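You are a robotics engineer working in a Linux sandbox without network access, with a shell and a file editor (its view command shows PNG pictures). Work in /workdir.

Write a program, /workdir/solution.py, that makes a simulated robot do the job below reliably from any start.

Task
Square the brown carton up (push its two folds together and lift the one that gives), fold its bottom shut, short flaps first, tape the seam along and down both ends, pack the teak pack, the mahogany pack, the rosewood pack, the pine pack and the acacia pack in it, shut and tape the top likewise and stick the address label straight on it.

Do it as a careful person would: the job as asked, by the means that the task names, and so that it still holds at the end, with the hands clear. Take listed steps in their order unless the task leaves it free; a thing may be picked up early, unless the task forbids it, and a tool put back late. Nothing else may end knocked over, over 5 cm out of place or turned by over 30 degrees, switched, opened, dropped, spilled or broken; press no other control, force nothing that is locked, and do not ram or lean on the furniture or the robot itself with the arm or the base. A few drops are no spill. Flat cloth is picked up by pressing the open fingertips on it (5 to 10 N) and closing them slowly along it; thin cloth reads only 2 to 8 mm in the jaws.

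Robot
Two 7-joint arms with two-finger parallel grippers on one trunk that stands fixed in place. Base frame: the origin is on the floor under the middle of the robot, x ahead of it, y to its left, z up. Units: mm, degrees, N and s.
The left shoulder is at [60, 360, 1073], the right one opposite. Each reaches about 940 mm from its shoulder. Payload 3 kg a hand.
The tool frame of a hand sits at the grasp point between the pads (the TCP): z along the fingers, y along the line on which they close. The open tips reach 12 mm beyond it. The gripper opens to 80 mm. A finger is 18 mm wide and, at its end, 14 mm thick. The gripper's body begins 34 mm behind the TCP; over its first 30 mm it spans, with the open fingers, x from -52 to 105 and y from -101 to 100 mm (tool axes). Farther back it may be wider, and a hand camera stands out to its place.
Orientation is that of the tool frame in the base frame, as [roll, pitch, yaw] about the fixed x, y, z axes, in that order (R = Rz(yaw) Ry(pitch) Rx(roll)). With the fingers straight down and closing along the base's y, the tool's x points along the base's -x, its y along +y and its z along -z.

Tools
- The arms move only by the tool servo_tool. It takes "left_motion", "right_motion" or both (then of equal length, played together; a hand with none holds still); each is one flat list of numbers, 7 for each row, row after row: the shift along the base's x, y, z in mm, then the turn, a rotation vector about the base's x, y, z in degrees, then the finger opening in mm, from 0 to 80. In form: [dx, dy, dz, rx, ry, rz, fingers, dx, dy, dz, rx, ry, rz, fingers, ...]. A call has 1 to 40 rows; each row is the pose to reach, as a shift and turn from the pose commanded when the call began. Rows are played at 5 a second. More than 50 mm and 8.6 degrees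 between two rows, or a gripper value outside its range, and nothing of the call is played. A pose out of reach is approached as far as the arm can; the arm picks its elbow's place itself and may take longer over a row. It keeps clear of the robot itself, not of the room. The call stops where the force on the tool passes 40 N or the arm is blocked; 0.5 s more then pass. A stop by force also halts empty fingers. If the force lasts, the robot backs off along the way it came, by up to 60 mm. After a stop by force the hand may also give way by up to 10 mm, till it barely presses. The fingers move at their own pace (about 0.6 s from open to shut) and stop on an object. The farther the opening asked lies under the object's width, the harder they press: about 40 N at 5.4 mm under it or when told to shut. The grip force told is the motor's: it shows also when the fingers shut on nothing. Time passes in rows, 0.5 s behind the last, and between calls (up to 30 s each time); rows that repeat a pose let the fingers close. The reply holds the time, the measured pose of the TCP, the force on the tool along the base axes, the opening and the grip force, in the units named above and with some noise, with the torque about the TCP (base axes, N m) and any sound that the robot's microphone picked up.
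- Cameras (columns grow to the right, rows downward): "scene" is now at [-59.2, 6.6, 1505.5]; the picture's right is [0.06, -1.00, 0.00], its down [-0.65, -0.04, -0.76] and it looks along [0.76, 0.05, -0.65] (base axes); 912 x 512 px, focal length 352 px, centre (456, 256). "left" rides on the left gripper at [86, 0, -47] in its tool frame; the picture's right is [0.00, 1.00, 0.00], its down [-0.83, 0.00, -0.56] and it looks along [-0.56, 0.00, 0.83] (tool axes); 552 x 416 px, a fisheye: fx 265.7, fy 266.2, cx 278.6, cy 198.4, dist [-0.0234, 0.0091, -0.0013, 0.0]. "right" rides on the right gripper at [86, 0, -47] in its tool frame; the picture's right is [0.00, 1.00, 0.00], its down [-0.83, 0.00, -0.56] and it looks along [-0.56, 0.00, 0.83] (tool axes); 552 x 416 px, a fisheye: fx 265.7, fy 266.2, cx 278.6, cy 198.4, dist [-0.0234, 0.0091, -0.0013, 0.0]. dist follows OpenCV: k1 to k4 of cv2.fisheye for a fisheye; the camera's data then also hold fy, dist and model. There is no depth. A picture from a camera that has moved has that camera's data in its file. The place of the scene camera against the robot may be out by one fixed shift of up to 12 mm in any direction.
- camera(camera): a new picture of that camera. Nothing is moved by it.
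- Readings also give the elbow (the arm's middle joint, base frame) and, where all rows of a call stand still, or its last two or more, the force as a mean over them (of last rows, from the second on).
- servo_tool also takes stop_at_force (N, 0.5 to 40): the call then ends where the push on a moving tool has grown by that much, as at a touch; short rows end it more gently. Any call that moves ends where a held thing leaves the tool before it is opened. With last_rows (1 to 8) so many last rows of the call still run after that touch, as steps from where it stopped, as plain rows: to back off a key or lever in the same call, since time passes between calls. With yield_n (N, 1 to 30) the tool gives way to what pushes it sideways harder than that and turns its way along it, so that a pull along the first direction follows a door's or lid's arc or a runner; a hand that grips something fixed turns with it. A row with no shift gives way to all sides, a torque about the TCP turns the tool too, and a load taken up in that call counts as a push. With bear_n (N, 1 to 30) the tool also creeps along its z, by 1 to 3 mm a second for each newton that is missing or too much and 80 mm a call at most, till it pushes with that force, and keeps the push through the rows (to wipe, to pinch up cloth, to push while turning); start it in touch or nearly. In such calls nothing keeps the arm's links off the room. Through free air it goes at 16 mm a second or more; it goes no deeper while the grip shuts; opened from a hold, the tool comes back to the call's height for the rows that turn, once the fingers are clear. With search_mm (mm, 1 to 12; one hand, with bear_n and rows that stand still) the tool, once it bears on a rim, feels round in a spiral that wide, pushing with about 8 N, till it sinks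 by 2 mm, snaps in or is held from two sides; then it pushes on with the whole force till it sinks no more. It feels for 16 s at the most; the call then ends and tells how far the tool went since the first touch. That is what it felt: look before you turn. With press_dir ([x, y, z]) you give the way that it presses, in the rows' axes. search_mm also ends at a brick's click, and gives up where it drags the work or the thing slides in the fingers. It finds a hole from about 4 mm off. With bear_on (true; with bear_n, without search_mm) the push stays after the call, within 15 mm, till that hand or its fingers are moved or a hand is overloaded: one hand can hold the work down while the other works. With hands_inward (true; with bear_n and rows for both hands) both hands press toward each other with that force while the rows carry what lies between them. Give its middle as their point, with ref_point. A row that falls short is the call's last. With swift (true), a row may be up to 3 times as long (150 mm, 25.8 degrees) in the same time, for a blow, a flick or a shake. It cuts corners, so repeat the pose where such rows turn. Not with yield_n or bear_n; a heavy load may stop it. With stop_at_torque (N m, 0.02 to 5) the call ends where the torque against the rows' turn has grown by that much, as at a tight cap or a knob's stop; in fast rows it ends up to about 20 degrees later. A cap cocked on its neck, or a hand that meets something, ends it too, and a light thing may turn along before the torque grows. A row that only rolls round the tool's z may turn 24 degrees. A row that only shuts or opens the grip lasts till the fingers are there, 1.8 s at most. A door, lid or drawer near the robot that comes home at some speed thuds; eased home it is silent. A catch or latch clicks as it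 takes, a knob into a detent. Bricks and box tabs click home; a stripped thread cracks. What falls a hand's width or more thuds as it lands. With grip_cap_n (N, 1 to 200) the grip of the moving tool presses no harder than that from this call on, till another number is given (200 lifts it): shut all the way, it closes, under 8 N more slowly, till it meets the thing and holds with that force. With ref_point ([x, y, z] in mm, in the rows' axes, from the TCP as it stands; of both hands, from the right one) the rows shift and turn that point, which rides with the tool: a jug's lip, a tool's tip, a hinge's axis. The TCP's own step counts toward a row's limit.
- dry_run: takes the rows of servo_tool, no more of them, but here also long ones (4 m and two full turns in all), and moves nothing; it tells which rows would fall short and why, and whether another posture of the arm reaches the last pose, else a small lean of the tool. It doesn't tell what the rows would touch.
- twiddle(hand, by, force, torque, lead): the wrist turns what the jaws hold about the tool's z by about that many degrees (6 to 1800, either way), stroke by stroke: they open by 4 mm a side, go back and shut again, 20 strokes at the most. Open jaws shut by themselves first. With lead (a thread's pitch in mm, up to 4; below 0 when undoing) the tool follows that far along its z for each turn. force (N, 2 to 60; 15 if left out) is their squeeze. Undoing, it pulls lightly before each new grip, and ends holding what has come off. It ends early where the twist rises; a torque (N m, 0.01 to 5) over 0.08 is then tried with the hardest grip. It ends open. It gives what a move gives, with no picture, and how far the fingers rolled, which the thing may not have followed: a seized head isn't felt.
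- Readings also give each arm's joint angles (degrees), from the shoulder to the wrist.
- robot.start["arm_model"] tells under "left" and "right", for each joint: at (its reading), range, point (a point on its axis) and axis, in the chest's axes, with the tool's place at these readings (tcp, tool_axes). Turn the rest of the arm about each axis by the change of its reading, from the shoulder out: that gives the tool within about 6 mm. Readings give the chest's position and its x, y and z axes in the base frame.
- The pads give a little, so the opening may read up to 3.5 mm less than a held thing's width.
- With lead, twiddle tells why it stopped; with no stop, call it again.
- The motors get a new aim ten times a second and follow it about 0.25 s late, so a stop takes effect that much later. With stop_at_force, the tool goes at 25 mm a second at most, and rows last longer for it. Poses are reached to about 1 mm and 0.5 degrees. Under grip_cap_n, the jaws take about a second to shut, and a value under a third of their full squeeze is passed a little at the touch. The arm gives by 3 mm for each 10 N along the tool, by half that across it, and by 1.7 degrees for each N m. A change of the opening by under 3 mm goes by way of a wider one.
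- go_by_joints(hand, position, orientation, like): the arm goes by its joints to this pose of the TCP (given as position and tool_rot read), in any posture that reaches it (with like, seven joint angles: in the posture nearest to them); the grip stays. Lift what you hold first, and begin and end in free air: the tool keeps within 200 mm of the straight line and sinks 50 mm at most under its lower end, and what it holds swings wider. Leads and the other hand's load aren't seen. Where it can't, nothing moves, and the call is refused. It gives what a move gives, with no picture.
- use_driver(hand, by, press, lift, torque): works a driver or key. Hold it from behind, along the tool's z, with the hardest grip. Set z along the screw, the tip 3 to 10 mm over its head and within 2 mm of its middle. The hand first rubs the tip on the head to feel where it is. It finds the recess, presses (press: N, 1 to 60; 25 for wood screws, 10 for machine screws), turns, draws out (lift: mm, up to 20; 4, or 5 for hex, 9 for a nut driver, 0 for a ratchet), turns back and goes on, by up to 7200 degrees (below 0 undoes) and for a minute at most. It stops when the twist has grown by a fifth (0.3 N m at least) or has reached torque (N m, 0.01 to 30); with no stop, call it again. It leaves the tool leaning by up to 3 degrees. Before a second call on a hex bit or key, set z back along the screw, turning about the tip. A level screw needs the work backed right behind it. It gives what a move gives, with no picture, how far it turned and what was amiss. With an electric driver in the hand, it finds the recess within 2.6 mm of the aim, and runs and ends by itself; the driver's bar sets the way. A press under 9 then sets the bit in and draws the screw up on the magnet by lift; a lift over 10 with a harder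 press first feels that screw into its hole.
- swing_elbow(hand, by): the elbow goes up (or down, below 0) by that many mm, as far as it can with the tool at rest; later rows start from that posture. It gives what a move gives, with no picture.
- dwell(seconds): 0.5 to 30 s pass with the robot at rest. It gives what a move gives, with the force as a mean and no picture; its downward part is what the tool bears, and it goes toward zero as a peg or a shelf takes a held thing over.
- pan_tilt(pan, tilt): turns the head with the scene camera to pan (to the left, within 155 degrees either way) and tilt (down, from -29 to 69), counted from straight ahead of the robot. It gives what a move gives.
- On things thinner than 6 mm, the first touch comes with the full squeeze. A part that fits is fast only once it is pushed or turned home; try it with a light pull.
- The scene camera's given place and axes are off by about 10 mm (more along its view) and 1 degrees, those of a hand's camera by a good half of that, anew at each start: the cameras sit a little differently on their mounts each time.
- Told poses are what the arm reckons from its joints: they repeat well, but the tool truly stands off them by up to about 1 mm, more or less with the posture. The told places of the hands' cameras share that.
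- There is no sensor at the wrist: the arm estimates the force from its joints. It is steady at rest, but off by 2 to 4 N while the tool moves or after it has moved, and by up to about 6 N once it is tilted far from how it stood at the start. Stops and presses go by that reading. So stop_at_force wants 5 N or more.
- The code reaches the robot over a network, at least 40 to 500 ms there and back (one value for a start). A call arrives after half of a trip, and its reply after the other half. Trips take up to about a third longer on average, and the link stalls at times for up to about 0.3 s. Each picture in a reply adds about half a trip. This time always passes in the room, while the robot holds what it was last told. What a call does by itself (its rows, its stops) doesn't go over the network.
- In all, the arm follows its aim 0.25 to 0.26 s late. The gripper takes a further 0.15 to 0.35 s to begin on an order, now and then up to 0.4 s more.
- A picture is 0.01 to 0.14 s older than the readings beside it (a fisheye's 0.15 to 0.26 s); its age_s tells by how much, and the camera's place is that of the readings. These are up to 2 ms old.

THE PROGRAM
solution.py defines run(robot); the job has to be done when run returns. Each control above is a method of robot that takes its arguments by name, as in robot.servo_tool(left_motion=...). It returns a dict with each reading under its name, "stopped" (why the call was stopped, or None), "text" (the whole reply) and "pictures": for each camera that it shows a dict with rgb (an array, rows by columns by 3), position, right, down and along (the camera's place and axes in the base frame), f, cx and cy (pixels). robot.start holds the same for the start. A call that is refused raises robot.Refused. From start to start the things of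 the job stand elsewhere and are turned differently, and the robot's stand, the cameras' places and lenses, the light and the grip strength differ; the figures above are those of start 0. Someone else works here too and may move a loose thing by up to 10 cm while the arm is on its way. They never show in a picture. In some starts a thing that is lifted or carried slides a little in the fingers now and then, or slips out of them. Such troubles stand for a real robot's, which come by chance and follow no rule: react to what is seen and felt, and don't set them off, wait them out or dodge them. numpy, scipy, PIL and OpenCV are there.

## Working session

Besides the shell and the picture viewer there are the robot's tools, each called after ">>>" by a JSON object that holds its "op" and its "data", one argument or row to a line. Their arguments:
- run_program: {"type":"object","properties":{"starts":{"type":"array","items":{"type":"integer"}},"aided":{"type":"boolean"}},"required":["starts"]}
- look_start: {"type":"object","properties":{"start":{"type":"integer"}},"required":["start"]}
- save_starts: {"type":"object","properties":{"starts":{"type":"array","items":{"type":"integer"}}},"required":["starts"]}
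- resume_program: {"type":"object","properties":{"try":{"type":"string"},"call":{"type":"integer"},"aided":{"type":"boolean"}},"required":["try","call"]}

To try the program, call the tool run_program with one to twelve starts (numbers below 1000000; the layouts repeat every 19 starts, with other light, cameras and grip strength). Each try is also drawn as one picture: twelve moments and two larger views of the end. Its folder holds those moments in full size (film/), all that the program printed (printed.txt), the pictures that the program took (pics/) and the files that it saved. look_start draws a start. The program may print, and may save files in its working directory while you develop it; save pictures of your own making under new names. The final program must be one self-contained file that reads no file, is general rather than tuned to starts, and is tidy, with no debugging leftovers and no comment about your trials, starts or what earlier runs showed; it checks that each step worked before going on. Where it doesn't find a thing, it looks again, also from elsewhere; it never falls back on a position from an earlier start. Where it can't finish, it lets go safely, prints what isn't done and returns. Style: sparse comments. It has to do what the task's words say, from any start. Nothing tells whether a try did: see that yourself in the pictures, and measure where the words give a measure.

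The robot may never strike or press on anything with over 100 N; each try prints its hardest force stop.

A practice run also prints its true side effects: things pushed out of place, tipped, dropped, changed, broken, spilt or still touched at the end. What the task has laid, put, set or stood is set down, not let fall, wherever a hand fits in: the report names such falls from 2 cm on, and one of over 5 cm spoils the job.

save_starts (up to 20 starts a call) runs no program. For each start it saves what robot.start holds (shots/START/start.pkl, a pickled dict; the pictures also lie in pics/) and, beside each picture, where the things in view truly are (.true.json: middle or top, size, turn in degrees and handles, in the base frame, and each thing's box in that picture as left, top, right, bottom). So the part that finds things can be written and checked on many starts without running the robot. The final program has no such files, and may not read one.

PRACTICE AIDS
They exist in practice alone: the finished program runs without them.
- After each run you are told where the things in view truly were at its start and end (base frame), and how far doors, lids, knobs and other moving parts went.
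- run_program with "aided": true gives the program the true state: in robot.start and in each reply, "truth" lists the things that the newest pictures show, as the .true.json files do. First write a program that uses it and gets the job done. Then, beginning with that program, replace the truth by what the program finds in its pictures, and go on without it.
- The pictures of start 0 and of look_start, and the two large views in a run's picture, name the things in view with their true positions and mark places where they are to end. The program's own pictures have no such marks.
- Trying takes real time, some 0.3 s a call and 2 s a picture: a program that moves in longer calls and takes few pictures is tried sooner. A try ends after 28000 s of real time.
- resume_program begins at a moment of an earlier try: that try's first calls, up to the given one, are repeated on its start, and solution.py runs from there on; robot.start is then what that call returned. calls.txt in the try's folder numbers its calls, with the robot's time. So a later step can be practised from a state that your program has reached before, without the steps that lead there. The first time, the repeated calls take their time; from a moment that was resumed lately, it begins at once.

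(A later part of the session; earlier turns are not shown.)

>>> {"op": "run_program", "data": {
  "starts": [494,496,508,505],
  "aided": true
}}

```text
start 494: the program ran to its end; ended at 114 s after 58 calls; force stops 0; side effects: none; picture: runs/074_start494/film.png
truly, at the start (base frame, mm): teak pack middle [670.0, 475.0, 754.0], turned -128.0 degrees; brown carton inside top [681.0, 104.0, 828.0], turned -101.0 degrees; mahogany pack middle [655.0, 333.0, 754.0], turned -122.0 degrees; rosewood pack middle [792.0, 330.0, 754.0], turned -28.0 degrees; pine pack middle [915.0, 256.0, 754.0], turned -137.0 degrees; acacia pack middle [804.0, 466.0, 754.0], turned 158.0 degrees; address label middle [842.0, -448.0, 815.0], turned -98.0 degrees; brown carton back wall middle [693.0, -72.0, 752.0], turned to 178.0 degrees (shut 90.0, open 0.0); brown carton back bottom flap middle [600.0, -54.0, 752.0], turned to 0.0 degrees (shut 90.0, open 0.0); brown carton right bottom flap middle [598.0, -89.0, 745.0], turned to -0.0 degrees (shut 90.0, open 0.0); brown carton back top flap middle [785.0, -89.0, 752.0], turned to 0.0 degrees (shut 90.0, open 0.0); red tape gun middle [739.0, -276.0, 769.0], turned -7.0 degrees; brown carton left bottom flap middle [643.0, 147.0, 749.0], turned to 0.0 degrees (shut 90.0, open 0.0); brown carton front bottom flap middle [632.0, 113.0, 742.0], turned to 0.0 degrees (shut 90.0, open 0.0); brown carton front top flap middle [817.0, 78.0, 742.0], turned to 0.0 degrees (shut 90.0, open 0.0); brown carton left wall middle [731.0, 130.0, 749.0], turned to 2.0 degrees (shut 90.0, open 0.0)
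truly, at the end (base frame, mm): teak pack middle [670.0, 475.0, 754.0], turned -128.0 degrees; brown carton inside top [684.0, 104.0, 828.0], turned -103.0 degrees; mahogany pack middle [655.0, 333.0, 754.0], turned -122.0 degrees; rosewood pack middle [792.0, 330.0, 754.0], turned -28.0 degrees; pine pack middle [915.0, 256.0, 754.0], turned -137.0 degrees; acacia pack middle [804.0, 466.0, 754.0], turned 158.0 degrees; address label middle [680.0, -72.0, 754.0], turned -89.0 degrees; brown carton left bottom flap middle [648.0, 149.0, 749.0], turned to 0.0 degrees (shut 90.0, open 0.0); brown carton right bottom flap middle [593.0, -85.0, 745.0], turned to 0.0 degrees (shut 90.0, open 0.0); brown carton front bottom flap middle [636.0, 115.0, 742.0], turned to 0.1 degrees (shut 90.0, open 0.0); brown carton back bottom flap middle [597.0, -50.0, 752.0], turned to 0.0 degrees (shut 90.0, open 0.0); brown carton back wall middle [689.0, -72.0, 752.0], turned to 178.0 degrees (shut 90.0, open 0.0); brown carton left wall middle [735.0, 128.0, 749.0], turned to 2.0 degrees (shut 90.0, open 0.0); red tape gun middle [739.0, -276.0, 769.0], turned -7.0 degrees; brown carton back top flap middle [780.0, -93.0, 752.0], turned to 0.0 degrees (shut 90.0, open 0.0); brown carton left top flap middle [823.0, 107.0, 749.0], turned to 0.0 degrees (shut 90.0, open 0.0)
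truly, parts that move: brown carton back wall turns from 90 (shut) to 0 (open) degrees: 178 at the start, 178 to 178 on the way, 178 at the end; brown carton back bottom flap turns from 90 (shut) to 0 (open) degrees: 0 at the start, 0 to 0 on the way, 0 at the end; brown carton right bottom flap turns from 90 (shut) to 0 (open) degrees: -0 at the start, -0 to -0 on the way, 0 at the end; brown carton back top flap turns from 90 (shut) to 0 (open) degrees: 0 at the start, 0 to 0 on the way, 0 at the end; brown carton left bottom flap turns from 90 (shut) to 0 (open) degrees: 0 at the start, 0 to 0 on the way, 0 at the end; brown carton front bottom flap turns from 90 (shut) to 0 (open) degrees: 0 at the start, 0 to 0.1 on the way, 0.1 at the end; brown carton front top flap turns from 90 (shut) to 0 (open) degrees: 0 at the start, 0 to 0 on the way, 0 at the end; brown carton left wall turns from 90 (shut) to 0 (open) degrees: 2 at the start, 2 to 2 on the way, 2 at the end
False (-1, np.float64(24.09664268466041)) 0 (array([-12.3,  -1.4,   0. ]), np.float64(1.315174580145945), 0.9569637775421143)

start 496: the program ran to its end; ended at 105 s after 61 calls; force stops 0; side effects: none; picture: runs/074_start496/film.png
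truly, at the start (base frame, mm): brown carton middle [722.0, 126.0, 742.0], turned -96.0 degrees; teak pack middle [594.0, 321.0, 754.0], turned 5.0 degrees; brown carton inside top [678.0, 131.0, 828.0], turned -96.0 degrees; mahogany pack middle [711.0, 325.0, 754.0], turned 96.0 degrees; rosewood pack middle [800.0, 383.0, 754.0], turned 102.0 degrees; pine pack middle [903.0, 399.0, 754.0], turned -100.0 degrees; acacia pack middle [626.0, 454.0, 754.0], turned 85.0 degrees; address label middle [669.0, -447.0, 815.0], turned -70.0 degrees; brown carton back bottom flap middle [611.0, -32.0, 752.0], turned to 0.0 degrees (shut 90.0, open 0.0); brown carton right bottom flap middle [611.0, -68.0, 745.0], turned to -0.0 degrees (shut 90.0, open 0.0); brown carton back wall middle [704.0, -42.0, 752.0], turned to 178.0 degrees (shut 90.0, open 0.0); brown carton back top flap middle [797.0, -53.0, 752.0], turned to 0.0 degrees (shut 90.0, open 0.0); brown carton front bottom flap middle [629.0, 137.0, 742.0], turned to 0.0 degrees (shut 90.0, open 0.0); brown carton left bottom flap middle [637.0, 171.0, 749.0], turned to 0.0 degrees (shut 90.0, open 0.0); brown carton left wall middle [726.0, 161.0, 749.0], turned to 2.0 degrees (shut 90.0, open 0.0); red tape gun middle [748.0, -261.0, 769.0], turned 3.0 degrees
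truly, at the end (base frame, mm): teak pack middle [594.0, 321.0, 754.0], turned 5.0 degrees; brown carton inside top [676.0, 132.0, 828.0], turned -96.0 degrees; mahogany pack middle [711.0, 325.0, 754.0], turned 96.0 degrees; rosewood pack middle [800.0, 383.0, 754.0], turned 102.0 degrees; pine pack middle [903.0, 399.0, 754.0], turned -100.0 degrees; acacia pack middle [626.0, 454.0, 754.0], turned 85.0 degrees; address label middle [688.0, -43.0, 754.0], turned 95.0 degrees; brown carton left bottom flap middle [634.0, 171.0, 749.0], turned to 0.0 degrees (shut 90.0, open 0.0); brown carton back bottom flap middle [610.0, -32.0, 751.0], turned to 0.3 degrees (shut 90.0, open 0.0); brown carton front bottom flap middle [627.0, 137.0, 742.0], turned to 0.0 degrees (shut 90.0, open 0.0); brown carton back wall middle [704.0, -42.0, 752.0], turned to 178.0 degrees (shut 90.0, open 0.0); brown carton left wall middle [724.0, 162.0, 749.0], turned to 2.0 degrees (shut 90.0, open 0.0); red tape gun middle [748.0, -261.0, 769.0], turned 3.0 degrees; brown carton back top flap middle [797.0, -51.0, 752.0], turned to 0.0 degrees (shut 90.0, open 0.0); brown carton left top flap middle [813.0, 154.0, 749.0], turned to 0.0 degrees (shut 90.0, open 0.0); brown carton front top flap middle [814.0, 118.0, 742.0], turned to 0.0 degrees (shut 90.0, open 0.0)
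truly, parts that move: brown carton back bottom flap turns from 90 (shut) to 0 (open) degrees: 0 at the start, 0 to 0.4 on the way, 0.3 at the end; brown carton right bottom flap turns from 90 (shut) to 0 (open) degrees: -0 at the start, -0 to -0 on the way, 0 at the end; brown carton back wall turns from 90 (shut) to 0 (open) degrees: 178 at the start, 178 to 178 on the way, 178 at the end; brown carton back top flap turns from 90 (shut) to 0 (open) degrees: 0 at the start, 0 to 0 on the way, 0 at the end; brown carton front bottom flap turns from 90 (shut) to 0 (open) degrees: 0 at the start, 0 to 0 on the way, 0 at the end; brown carton left bottom flap turns from 90 (shut) to 0 (open) degrees: 0 at the start, 0 to 0 on the way, 0 at the end; brown carton left wall turns from 90 (shut) to 0 (open) degrees: 2 at the start, 2 to 2 on the way, 2 at the end; brown carton right wall turns from 90 (shut) to 0 (open) degrees: 2 at the start, 2 to 2 on the way, 2 at the end
False (1, np.float64(3.0427451069679705)) 0 (array([-15.6,  -0.3,   0. ]), np.float64(4.785905735785483), 0.9502731561660767)

start 508: the program ran to its end; ended at 93 s after 53 calls; force stops 0; side effects: none; picture: runs/074_start508/film.png
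truly, at the start (base frame, mm): brown carton middle [677.0, -6.0, 742.0], turned -92.0 degrees; teak pack middle [602.0, 220.0, 754.0], turned -108.0 degrees; brown carton inside top [632.0, -4.0, 828.0], turned -92.0 degrees; mahogany pack middle [740.0, 256.0, 754.0], turned -113.0 degrees; rosewood pack middle [925.0, 171.0, 754.0], turned 72.0 degrees; pine pack middle [873.0, 297.0, 754.0], turned -81.0 degrees; acacia pack middle [746.0, 436.0, 754.0], turned 116.0 degrees; address label middle [694.0, -554.0, 815.0], turned -109.0 degrees; brown carton back bottom flap middle [578.0, -172.0, 752.0], turned to 0.0 degrees (shut 90.0, open 0.0); brown carton back wall middle [672.0, -175.0, 752.0], turned to 178.0 degrees (shut 90.0, open 0.0); brown carton back top flap middle [766.0, -178.0, 752.0], turned to 0.0 degrees (shut 90.0, open 0.0); brown carton front bottom flap middle [583.0, -3.0, 742.0], turned to 0.0 degrees (shut 90.0, open 0.0); brown carton left bottom flap middle [588.0, 32.0, 749.0], turned to 0.0 degrees (shut 90.0, open 0.0); brown carton left wall middle [678.0, 30.0, 749.0], turned to 2.0 degrees (shut 90.0, open 0.0); brown carton front top flap middle [771.0, -8.0, 742.0], turned to 0.0 degrees (shut 90.0, open 0.0); brown carton left top flap middle [768.0, 27.0, 749.0], turned to 0.0 degrees (shut 90.0, open 0.0)
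truly, at the end (base frame, mm): teak pack middle [602.0, 220.0, 754.0], turned -108.0 degrees; brown carton inside top [629.0, -5.0, 828.0], turned -93.0 degrees; mahogany pack middle [740.0, 256.0, 754.0], turned -113.0 degrees; rosewood pack middle [925.0, 171.0, 754.0], turned 72.0 degrees; pine pack middle [873.0, 297.0, 754.0], turned -81.0 degrees; acacia pack middle [746.0, 436.0, 754.0], turned 116.0 degrees; address label middle [654.0, -180.0, 754.0], turned -88.0 degrees; brown carton left bottom flap middle [586.0, 33.0, 749.0], turned to 0.0 degrees (shut 90.0, open 0.0); brown carton back bottom flap middle [569.0, -171.0, 752.0], turned to 0.0 degrees (shut 90.0, open 0.0); brown carton left wall middle [675.0, 28.0, 749.0], turned to 2.0 degrees (shut 90.0, open 0.0); brown carton front bottom flap middle [579.0, -2.0, 742.0], turned to 0.0 degrees (shut 90.0, open 0.0); brown carton back wall middle [663.0, -177.0, 752.0], turned to 178.0 degrees (shut 90.0, open 0.0); brown carton back top flap middle [757.0, -183.0, 752.0], turned to 0.0 degrees (shut 90.0, open 0.0); brown carton left top flap middle [765.0, 22.0, 749.0], turned to 0.0 degrees (shut 90.0, open 0.0); brown carton front top flap middle [767.0, -13.0, 742.0], turned to 0.0 degrees (shut 90.0, open 0.0); red tape gun middle [782.0, -407.0, 769.0], turned 0.0 degrees
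truly, parts that move: brown carton back bottom flap turns from 90 (shut) to 0 (open) degrees: 0 at the start, 0 to 0 on the way, 0 at the end; brown carton back wall turns from 90 (shut) to 0 (open) degrees: 178 at the start, 178 to 178 on the way, 178 at the end; brown carton back top flap turns from 90 (shut) to 0 (open) degrees: 0 at the start, 0 to 0 on the way, 0 at the end; brown carton front bottom flap turns from 90 (shut) to 0 (open) degrees: 0 at the start, 0 to 0 on the way, 0 at the end; brown carton left bottom flap turns from 90 (shut) to 0 (open) degrees: 0 at the start, 0 to 0 on the way, 0 at the end; brown carton left wall turns from 90 (shut) to 0 (open) degrees: 2 at the start, 2 to 2 on the way, 2 at the end; brown carton front top flap turns from 90 (shut) to 0 (open) degrees: 0 at the start, 0 to 0 on the way, 0 at the end; brown carton left top flap turns from 90 (shut) to 0 (open) degrees: 0 at the start, 0 to 0 on the way, 0 at the end
True (-1, np.float64(23.76963497782175)) 0 (array([-17.6,  -3.9,   0. ]), np.float64(2.4429568509469877), 0.9189846515655518)

start 505: the program ran to its end; ended at 102 s after 55 calls; force stops 0; side effects: none; picture: runs/074_start505/film.png
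truly, at the start (base frame, mm): brown carton middle [719.0, -96.0, 742.0], turned -110.0 degrees; teak pack middle [910.0, 169.0, 754.0], turned -152.0 degrees; brown carton inside top [677.0, -80.0, 828.0], turned -110.0 degrees; mahogany pack middle [682.0, 279.0, 754.0], turned -151.0 degrees; rosewood pack middle [745.0, 131.0, 754.0], turned 154.0 degrees; pine pack middle [914.0, -123.0, 754.0], turned -96.0 degrees; acacia pack middle [879.0, 298.0, 754.0], turned -28.0 degrees; address label middle [661.0, -645.0, 815.0], turned -74.0 degrees; brown carton back bottom flap middle [572.0, -223.0, 752.0], turned to 0.0 degrees (shut 90.0, open 0.0); brown carton right bottom flap middle [563.0, -257.0, 745.0], turned to -0.0 degrees (shut 90.0, open 0.0); face veneer middle [607.0, 704.0, 759.0], turned -91.0 degrees; brown carton back wall middle [660.0, -255.0, 752.0], turned to 178.0 degrees (shut 90.0, open 0.0); core veneer middle [689.0, 705.0, 759.0], turned -89.0 degrees; brown carton front bottom flap middle [631.0, -63.0, 742.0], turned to 0.0 degrees (shut 90.0, open 0.0); brown carton back top flap middle [748.0, -288.0, 752.0], turned to 0.0 degrees (shut 90.0, open 0.0); brown carton left bottom flap middle [647.0, -32.0, 749.0], turned to 0.0 degrees (shut 90.0, open 0.0)
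truly, at the end (base frame, mm): teak pack middle [910.0, 169.0, 754.0], turned -152.0 degrees; brown carton inside top [687.0, -79.0, 828.0], turned -112.0 degrees; mahogany pack middle [682.0, 279.0, 754.0], turned -151.0 degrees; rosewood pack middle [745.0, 131.0, 754.0], turned 154.0 degrees; pine pack middle [914.0, -123.0, 754.0], turned -96.0 degrees; acacia pack middle [879.0, 298.0, 754.0], turned -28.0 degrees; address label middle [680.0, -253.0, 754.0], turned 92.0 degrees; brown carton left bottom flap middle [658.0, -30.0, 749.0], turned to 0.0 degrees (shut 90.0, open 0.0); brown carton front bottom flap middle [641.0, -61.0, 742.0], turned to 0.0 degrees (shut 90.0, open 0.0); brown carton right wall middle [652.0, -286.0, 745.0], turned to 2.0 degrees (shut 90.0, open 0.0); brown carton back wall middle [665.0, -253.0, 752.0], turned to 178.0 degrees (shut 90.0, open 0.0); brown carton right bottom flap middle [569.0, -253.0, 745.0], turned to -0.0 degrees (shut 90.0, open 0.0); brown carton back bottom flap middle [578.0, -218.0, 752.0], turned to 0.0 degrees (shut 90.0, open 0.0); brown carton left wall middle [741.0, -63.0, 749.0], turned to 2.0 degrees (shut 90.0, open 0.0); brown carton back top flap middle [752.0, -288.0, 752.0], turned to 0.0 degrees (shut 90.0, open 0.0); red tape gun middle [749.0, -463.0, 769.0], turned 2.0 degrees
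truly, parts that move: brown carton back bottom flap turns from 90 (shut) to 0 (open) degrees: 0 at the start, 0 to 0 on the way, 0 at the end; brown carton right bottom flap turns from 90 (shut) to 0 (open) degrees: -0 at the start, -0 to -0 on the way, -0 at the end; brown carton back wall turns from 90 (shut) to 0 (open) degrees: 178 at the start, 178 to 178 on the way, 178 at the end; brown carton front bottom flap turns from 90 (shut) to 0 (open) degrees: 0 at the start, 0 to 0 on the way, 0 at the end; brown carton back top flap turns from 90 (shut) to 0 (open) degrees: 0 at the start, 0 to 0 on the way, 0 at the end; brown carton left bottom flap turns from 90 (shut) to 0 (open) degrees: 0 at the start, 0 to 0 on the way, 0 at the end; brown carton left wall turns from 90 (shut) to 0 (open) degrees: 2 at the start, 2 to 2 on the way, 2 at the end; brown carton right wall turns from 90 (shut) to 0 (open) degrees: 2 at the start, 2 to 2 on the way, 2 at the end
True (1, 0) 0 (array([19.5,  1.3,  0. ]), np.float64(2.2016291493705102), 0.9589593410491943)
```

```bash
cd /workdir; ls; ls dev | head -100; cat dev/mk2.sh; wc -l dev/p1.py dev/p2.py dev/p3.py
```

```text
__pycache__
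dev
pics
runs
shots
solution.py
start0
a.txt
aid.py
arms.py
b.txt
box.py
c1.py
cards.pkl
cmp.py
dbg.py
drop.py
e1.py
e10.py
e11.py
e12.py
e13.py
e14.py
e15.py
e16.py
e17.py
e18.py
e19.py
e2.py
e20.py
e21.py
e22.py
e23.py
e3.py
e4.py
e5.py
e6.py
e7.py
e8.py
e9.py
ed.py
edit1.py
f1.py
f2.py
f3.py
f4.py
f5.py
f6.py
f7.py
g1.py
g2.py
gp.py
gun.py
job.py
kin.py
last.sh
last2.sh
layouts.pkl
lg.sh
lib0.py
lib1.py
mc.py
mk.sh
mk2.sh
mkr.py
mock.py
mont.py
off.py
p1.b2
p1.b5
p1.b7
p1.bak
p1.py
p2.b2
p2.b3
p2.b4
p2.b5
p2.b6
p2.b7
p2.bak
p2.py
p3.b2
p3.b3
p3.b4
p3.b5
p3.b6
p3.b7
p3.bak
p3.py
p3.r062
pp.sh
s1.txt
s2.txt
scan.py
scan2.py
scan3.py
see.py
sim.py
sq.py
study.py
t1.py
t10.py
t11.py
t12.py
t13.py
t14.py
t15.py
#!/bin/bash
cd /workdir/dev; cat p1.py p2.py p3.py "$@" > ../solution.py; python3 -m py_compile ../solution.py
  218 dev/p1.py
  245 dev/p2.py
 1085 dev/p3.py
 1548 total
```

```bash
cd /workdir/dev; cat p1.py
```

```text
"""Squares a flat carton, tapes its bottom shut, packs five packs, tapes the top shut and labels it."""
import collections
import contextlib
import functools
import itertools

import cv2
import numpy as np
from scipy.optimize import least_squares
from scipy.spatial.transform import Rotation as Rot

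X, Y, Z = np.eye(3)
FLAT = X + Y
HANDS = ('left', 'right')
TABLE = 740.
lerp = np.interp
norm = np.linalg.norm


class Trouble(Exception):
    pass


class OutOfReach(Trouble):
    pass


def expect(holds, otherwise):
    if not holds:
        raise Trouble(otherwise)


# Geometry. A pose is (place, axes, finger opening).

def A(*v): return np.array(v, float)
def sin(d): return np.sin(np.radians(d))
def cos(d): return np.cos(np.radians(d))
def unit(v): return v / norm(v)
def rot(axis, deg): return Rot.from_rotvec(unit(axis) * np.radians(deg)).as_matrix()
def angle(Ra, Rb): return np.degrees(Rot.from_matrix(Rb @ Ra.T).magnitude())
def heading(yaw): return A(cos(yaw), sin(yaw), 0)
def bearing(v): return np.degrees(np.arctan2(v[1], v[0]))
def wrap(a, period=360): return (a + period / 2) % period - period / 2
def ramp(v, lo, hi): return np.clip((v - lo) / (hi - lo), 0, 1)
def shifted(pose, d): return (pose[0] + d, *pose[1:])
def up(pose, h): return shifted(pose, Z * h)
def at_height(pose, z): return up(pose, max(0, z - pose[0][2]))
def turned(pose, c, Q, d=0): return c + d + Q @ (pose[0] - c), Q @ pose[1], pose[2]
def plane(o, u, v, us, vs): return o + np.asarray(us)[None, :, None] * u + np.asarray(vs)[:, None, None] * v


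def frame(z, x):
    z = unit(z)
    x = unit(x - z * (x @ z))
    return np.column_stack([x, np.cross(z, x), z])


DOWN = frame(-Z, -X)


def swing_twist(R):
    k = np.cross(-Z, R[:, 2])
    swing = k / (norm(k) + 1e-12) * np.arccos(np.clip(-R[2, 2], -1, 1))
    T = DOWN.T @ Rot.from_rotvec(-swing).as_matrix() @ R
    return swing, bearing(T[:, 0])


def patch(at, yaw, half, shift=(0, 0), radius=0):
    """A rectangle on the table, grown by a radius."""
    Q = np.array([[cos(yaw), -sin(yaw)], [sin(yaw), cos(yaw)]])
    return at[:2] + Q @ shift, Q, A(*half), radius


def room(these, those):
    """The least gap between two sets of rectangles."""
    gaps = [1e3]
    for (p, P, h, a), (q, Q, k, b) in itertools.product(these, those):
        C = np.abs(P.T @ Q)
        gaps.append(max(*(np.abs((q - p) @ P) - h - C @ k), *(np.abs((q - p) @ Q) - k - C.T @ h)) - a - b)
    return min(gaps)


# The robot

SAFE = 1080.
PARK = {'left': (A(430, 470, 1100), DOWN, 80), 'right': (A(430, -470, 1100), DOWN, 80)}


class Bot:
    def __init__(self, robot):
        self.robot, self.last = robot, dict(robot.start)
        self.aim = {h: (self.pos(h), self.ori(h), 80) for h in HANDS}
        self.shoulder = {h: self.last['chest position'] + A(*self.last['arm_model'][h]['point'][0]) @ np.array(self.last['chest axes'])
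                         for h in HANDS}
        self.sounds, self.pictures = [], {}
        self.mount, self.card = {}, {}
        self.stopped = set()

    def pos(self, h): return A(*self.last[h + '_position'])
    def ori(self, h): return Rot.from_euler('xyz', self.last[h + '_tool_rot'], degrees=True).as_matrix()
    def gap(self, h): return self.last[h + '_finger_gap']
    def holds(self, h): return self.aim[h][2] == 0 and self.gap(h) > 10
    def span(self, h, p): return norm((p - self.shoulder[h])[:2])

    def nearer(self, h, p, span):
        return p - unit((p - self.shoulder[h]) * FLAT) * max(0, self.span(h, p) - span)

    def give(self, h):
        """How far the hand is pushed off its aim: about 1.8 N for each mm."""
        return self.pos(h) - self.aim[h][0]

    def rest(self, h):
        self.aim[h] = self.pos(h), self.ori(h), self.aim[h][2]

    def take(self, reply):
        self.last.update(reply)
        for line in reply['text'].split('\n'):
            if line.startswith('heard:'):
                self.sounds += line[6:].replace(',', ' ').split()
        return reply

    def roll(self, h, pose):
        """The last joint's angle at a pose, with the elbow up."""
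        p, R = pose[:2]
        z, S = R[:, 2], self.shoulder[h]
        fore = unit(p - S - 100 * Z)
        for _ in range(3):
            side = unit(fore - z * (fore @ z))
            to = p - 207 * z - 88 * side - S
            d = unit(to)
            a = np.degrees(np.arccos(np.clip((to @ to + 393 ** 2 - 327 ** 2) / (786 * norm(to)), -1, 1))) - 12
            fore = d * cos(a) - unit(Z - d * d[2]) * sin(a)
        return wrap(bearing(side @ R * A(-1, 1, 1)) * (1 if h == 'right' else -1) + 45) - 45

    def between(self, h, a, b):
        """Poses from a to b as a function of 0..1, the wrist rolling the way its range allows; and the turn's size."""
        size = angle(a[1], b[1])
        if size < 40:
            v = Rot.from_matrix(b[1] @ a[1].T).as_rotvec()
            return lambda t: (a[0] + (b[0] - a[0]) * t, Rot.from_rotvec(v * t).as_matrix() @ a[1], b[2]), size
        (sa, ta), (sb, tb) = swing_twist(a[1]), swing_twist(b[1])
        roll = (self.roll(h, b) - self.roll(h, a)) * (1 if h == 'right' else -1)
        twist = roll + wrap(tb - ta - roll)

        def at(t):
            return a[0] + (b[0] - a[0]) * t, Rot.from_rotvec(sa + (sb - sa) * t).as_matrix() @ DOWN @ rot(Z, ta + twist * t), b[2]
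        return at, 12 * max(angle(at(i / 12)[1], at((i + 1) / 12)[1]) for i in range(12))

    def go(self, left=None, right=None, step=45., turn=8.2, hold=0, **options):
        """Takes each hand through its list of poses; what a pose leaves out stays as it is."""
        ways = {h: w if isinstance(w, list) else [w] for h, w in zip(HANDS, (left, right)) if w is not None}
        now = {h: self.aim[h] for h in ways}
        rows = {h: [] for h in ways}
        for k in range(max(map(len, ways.values()))):
            legs, n = {}, 1
            for h, w in ways.items():
                to = tuple(c if v is None else v for v, c in zip((*w[min(k, len(w) - 1)], None, None), now[h]))
                legs[h], size = self.between(h, now[h], to)
                n = max(n, int(np.ceil(max(norm(to[0] - now[h][0]) / step, size / turn) - 1e-6)))
                now[h] = to
            for h in ways:
                rows[h] += [legs[h]((i + 1) / n) for i in range(n)]
        self.play({h: r + r[-1:] * hold for h, r in rows.items()}, **options)

    def play(self, rows, **options):
        self.pictures = {}
        for i in range(0, len(next(iter(rows.values()))), 40):
            motion = {}
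            for h, r in rows.items():
                p0, R0, _ = self.aim[h]
                motion[h + '_motion'] = [float(v) for p, R, g in r[i:i + 40]
                                         for v in (*(p - p0), *Rot.from_matrix(R @ R0.T).as_rotvec(degrees=True), g)]
            reply = self.take(self.robot.servo_tool(**motion, **options))
            self.aim.update({h: r[i:i + 40][-1] for h, r in rows.items()})
            if reply['stopped'] or 'as far as the arm can' in reply['text']:
                for h in HANDS if reply['stopped'] else rows:
                    self.rest(h)
                    self.stopped.add(h)
                raise Trouble(reply['stopped']) if reply['stopped'] else OutOfReach('a pose is out of reach')

    def mv(self, h, *way, **options):
        self.go(**{h: list(way)}, **options)

    def both(self, pairs, **options):
        self.go(*map(list, zip(*pairs)), **options)

    def grip(self, h, opening, hold=1):
        self.mv(h, (None, None, opening), hold=hold)

    def elbows_up(self, hands):
        for h in hands:
            with contextlib.suppress(self.robot.Refused):
                self.take(self.robot.swing_elbow(hand=h, by=300))

    def reach(self, z, **poses):
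        """Brings hands up to a height, across with the elbows up, and down to their poses."""
        if any(self.aim[h][0][2] < z - 5 for h in poses):
            with contextlib.suppress(OutOfReach):
                self.go(**{h: at_height(self.aim[h], z) for h in poses})
        self.elbows_up([h for h, p in poses.items() if angle(self.aim[h][1], p[1]) > 60])
        self.go(**{h: at_height(p, z) for h, p in poses.items()})
        self.elbows_up(poses)
        for h in self.stopped & set(poses):  # After a stop, only free air shows what the robot takes for its aim.
            self.rest(h)
            self.stopped.remove(h)
        if any(p[0][2] < z for p in poses.values()):
            self.go(**poses)

    def park(self, *hands):
        poses = {h: PARK[h] for h in hands or HANDS if norm(self.aim[h][0] - PARK[h][0]) > 5}
        if poses:
            self.reach(1030, **poses)

    def shoot(self, camera):
        if camera not in self.pictures:
            picture = self.take(self.robot.camera(camera=camera))['pictures'][camera]
            self.pictures[camera] = Cam(picture, self.mount.get(camera, np.zeros(6)), self.card.get(camera))
        return self.pictures[camera]
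```

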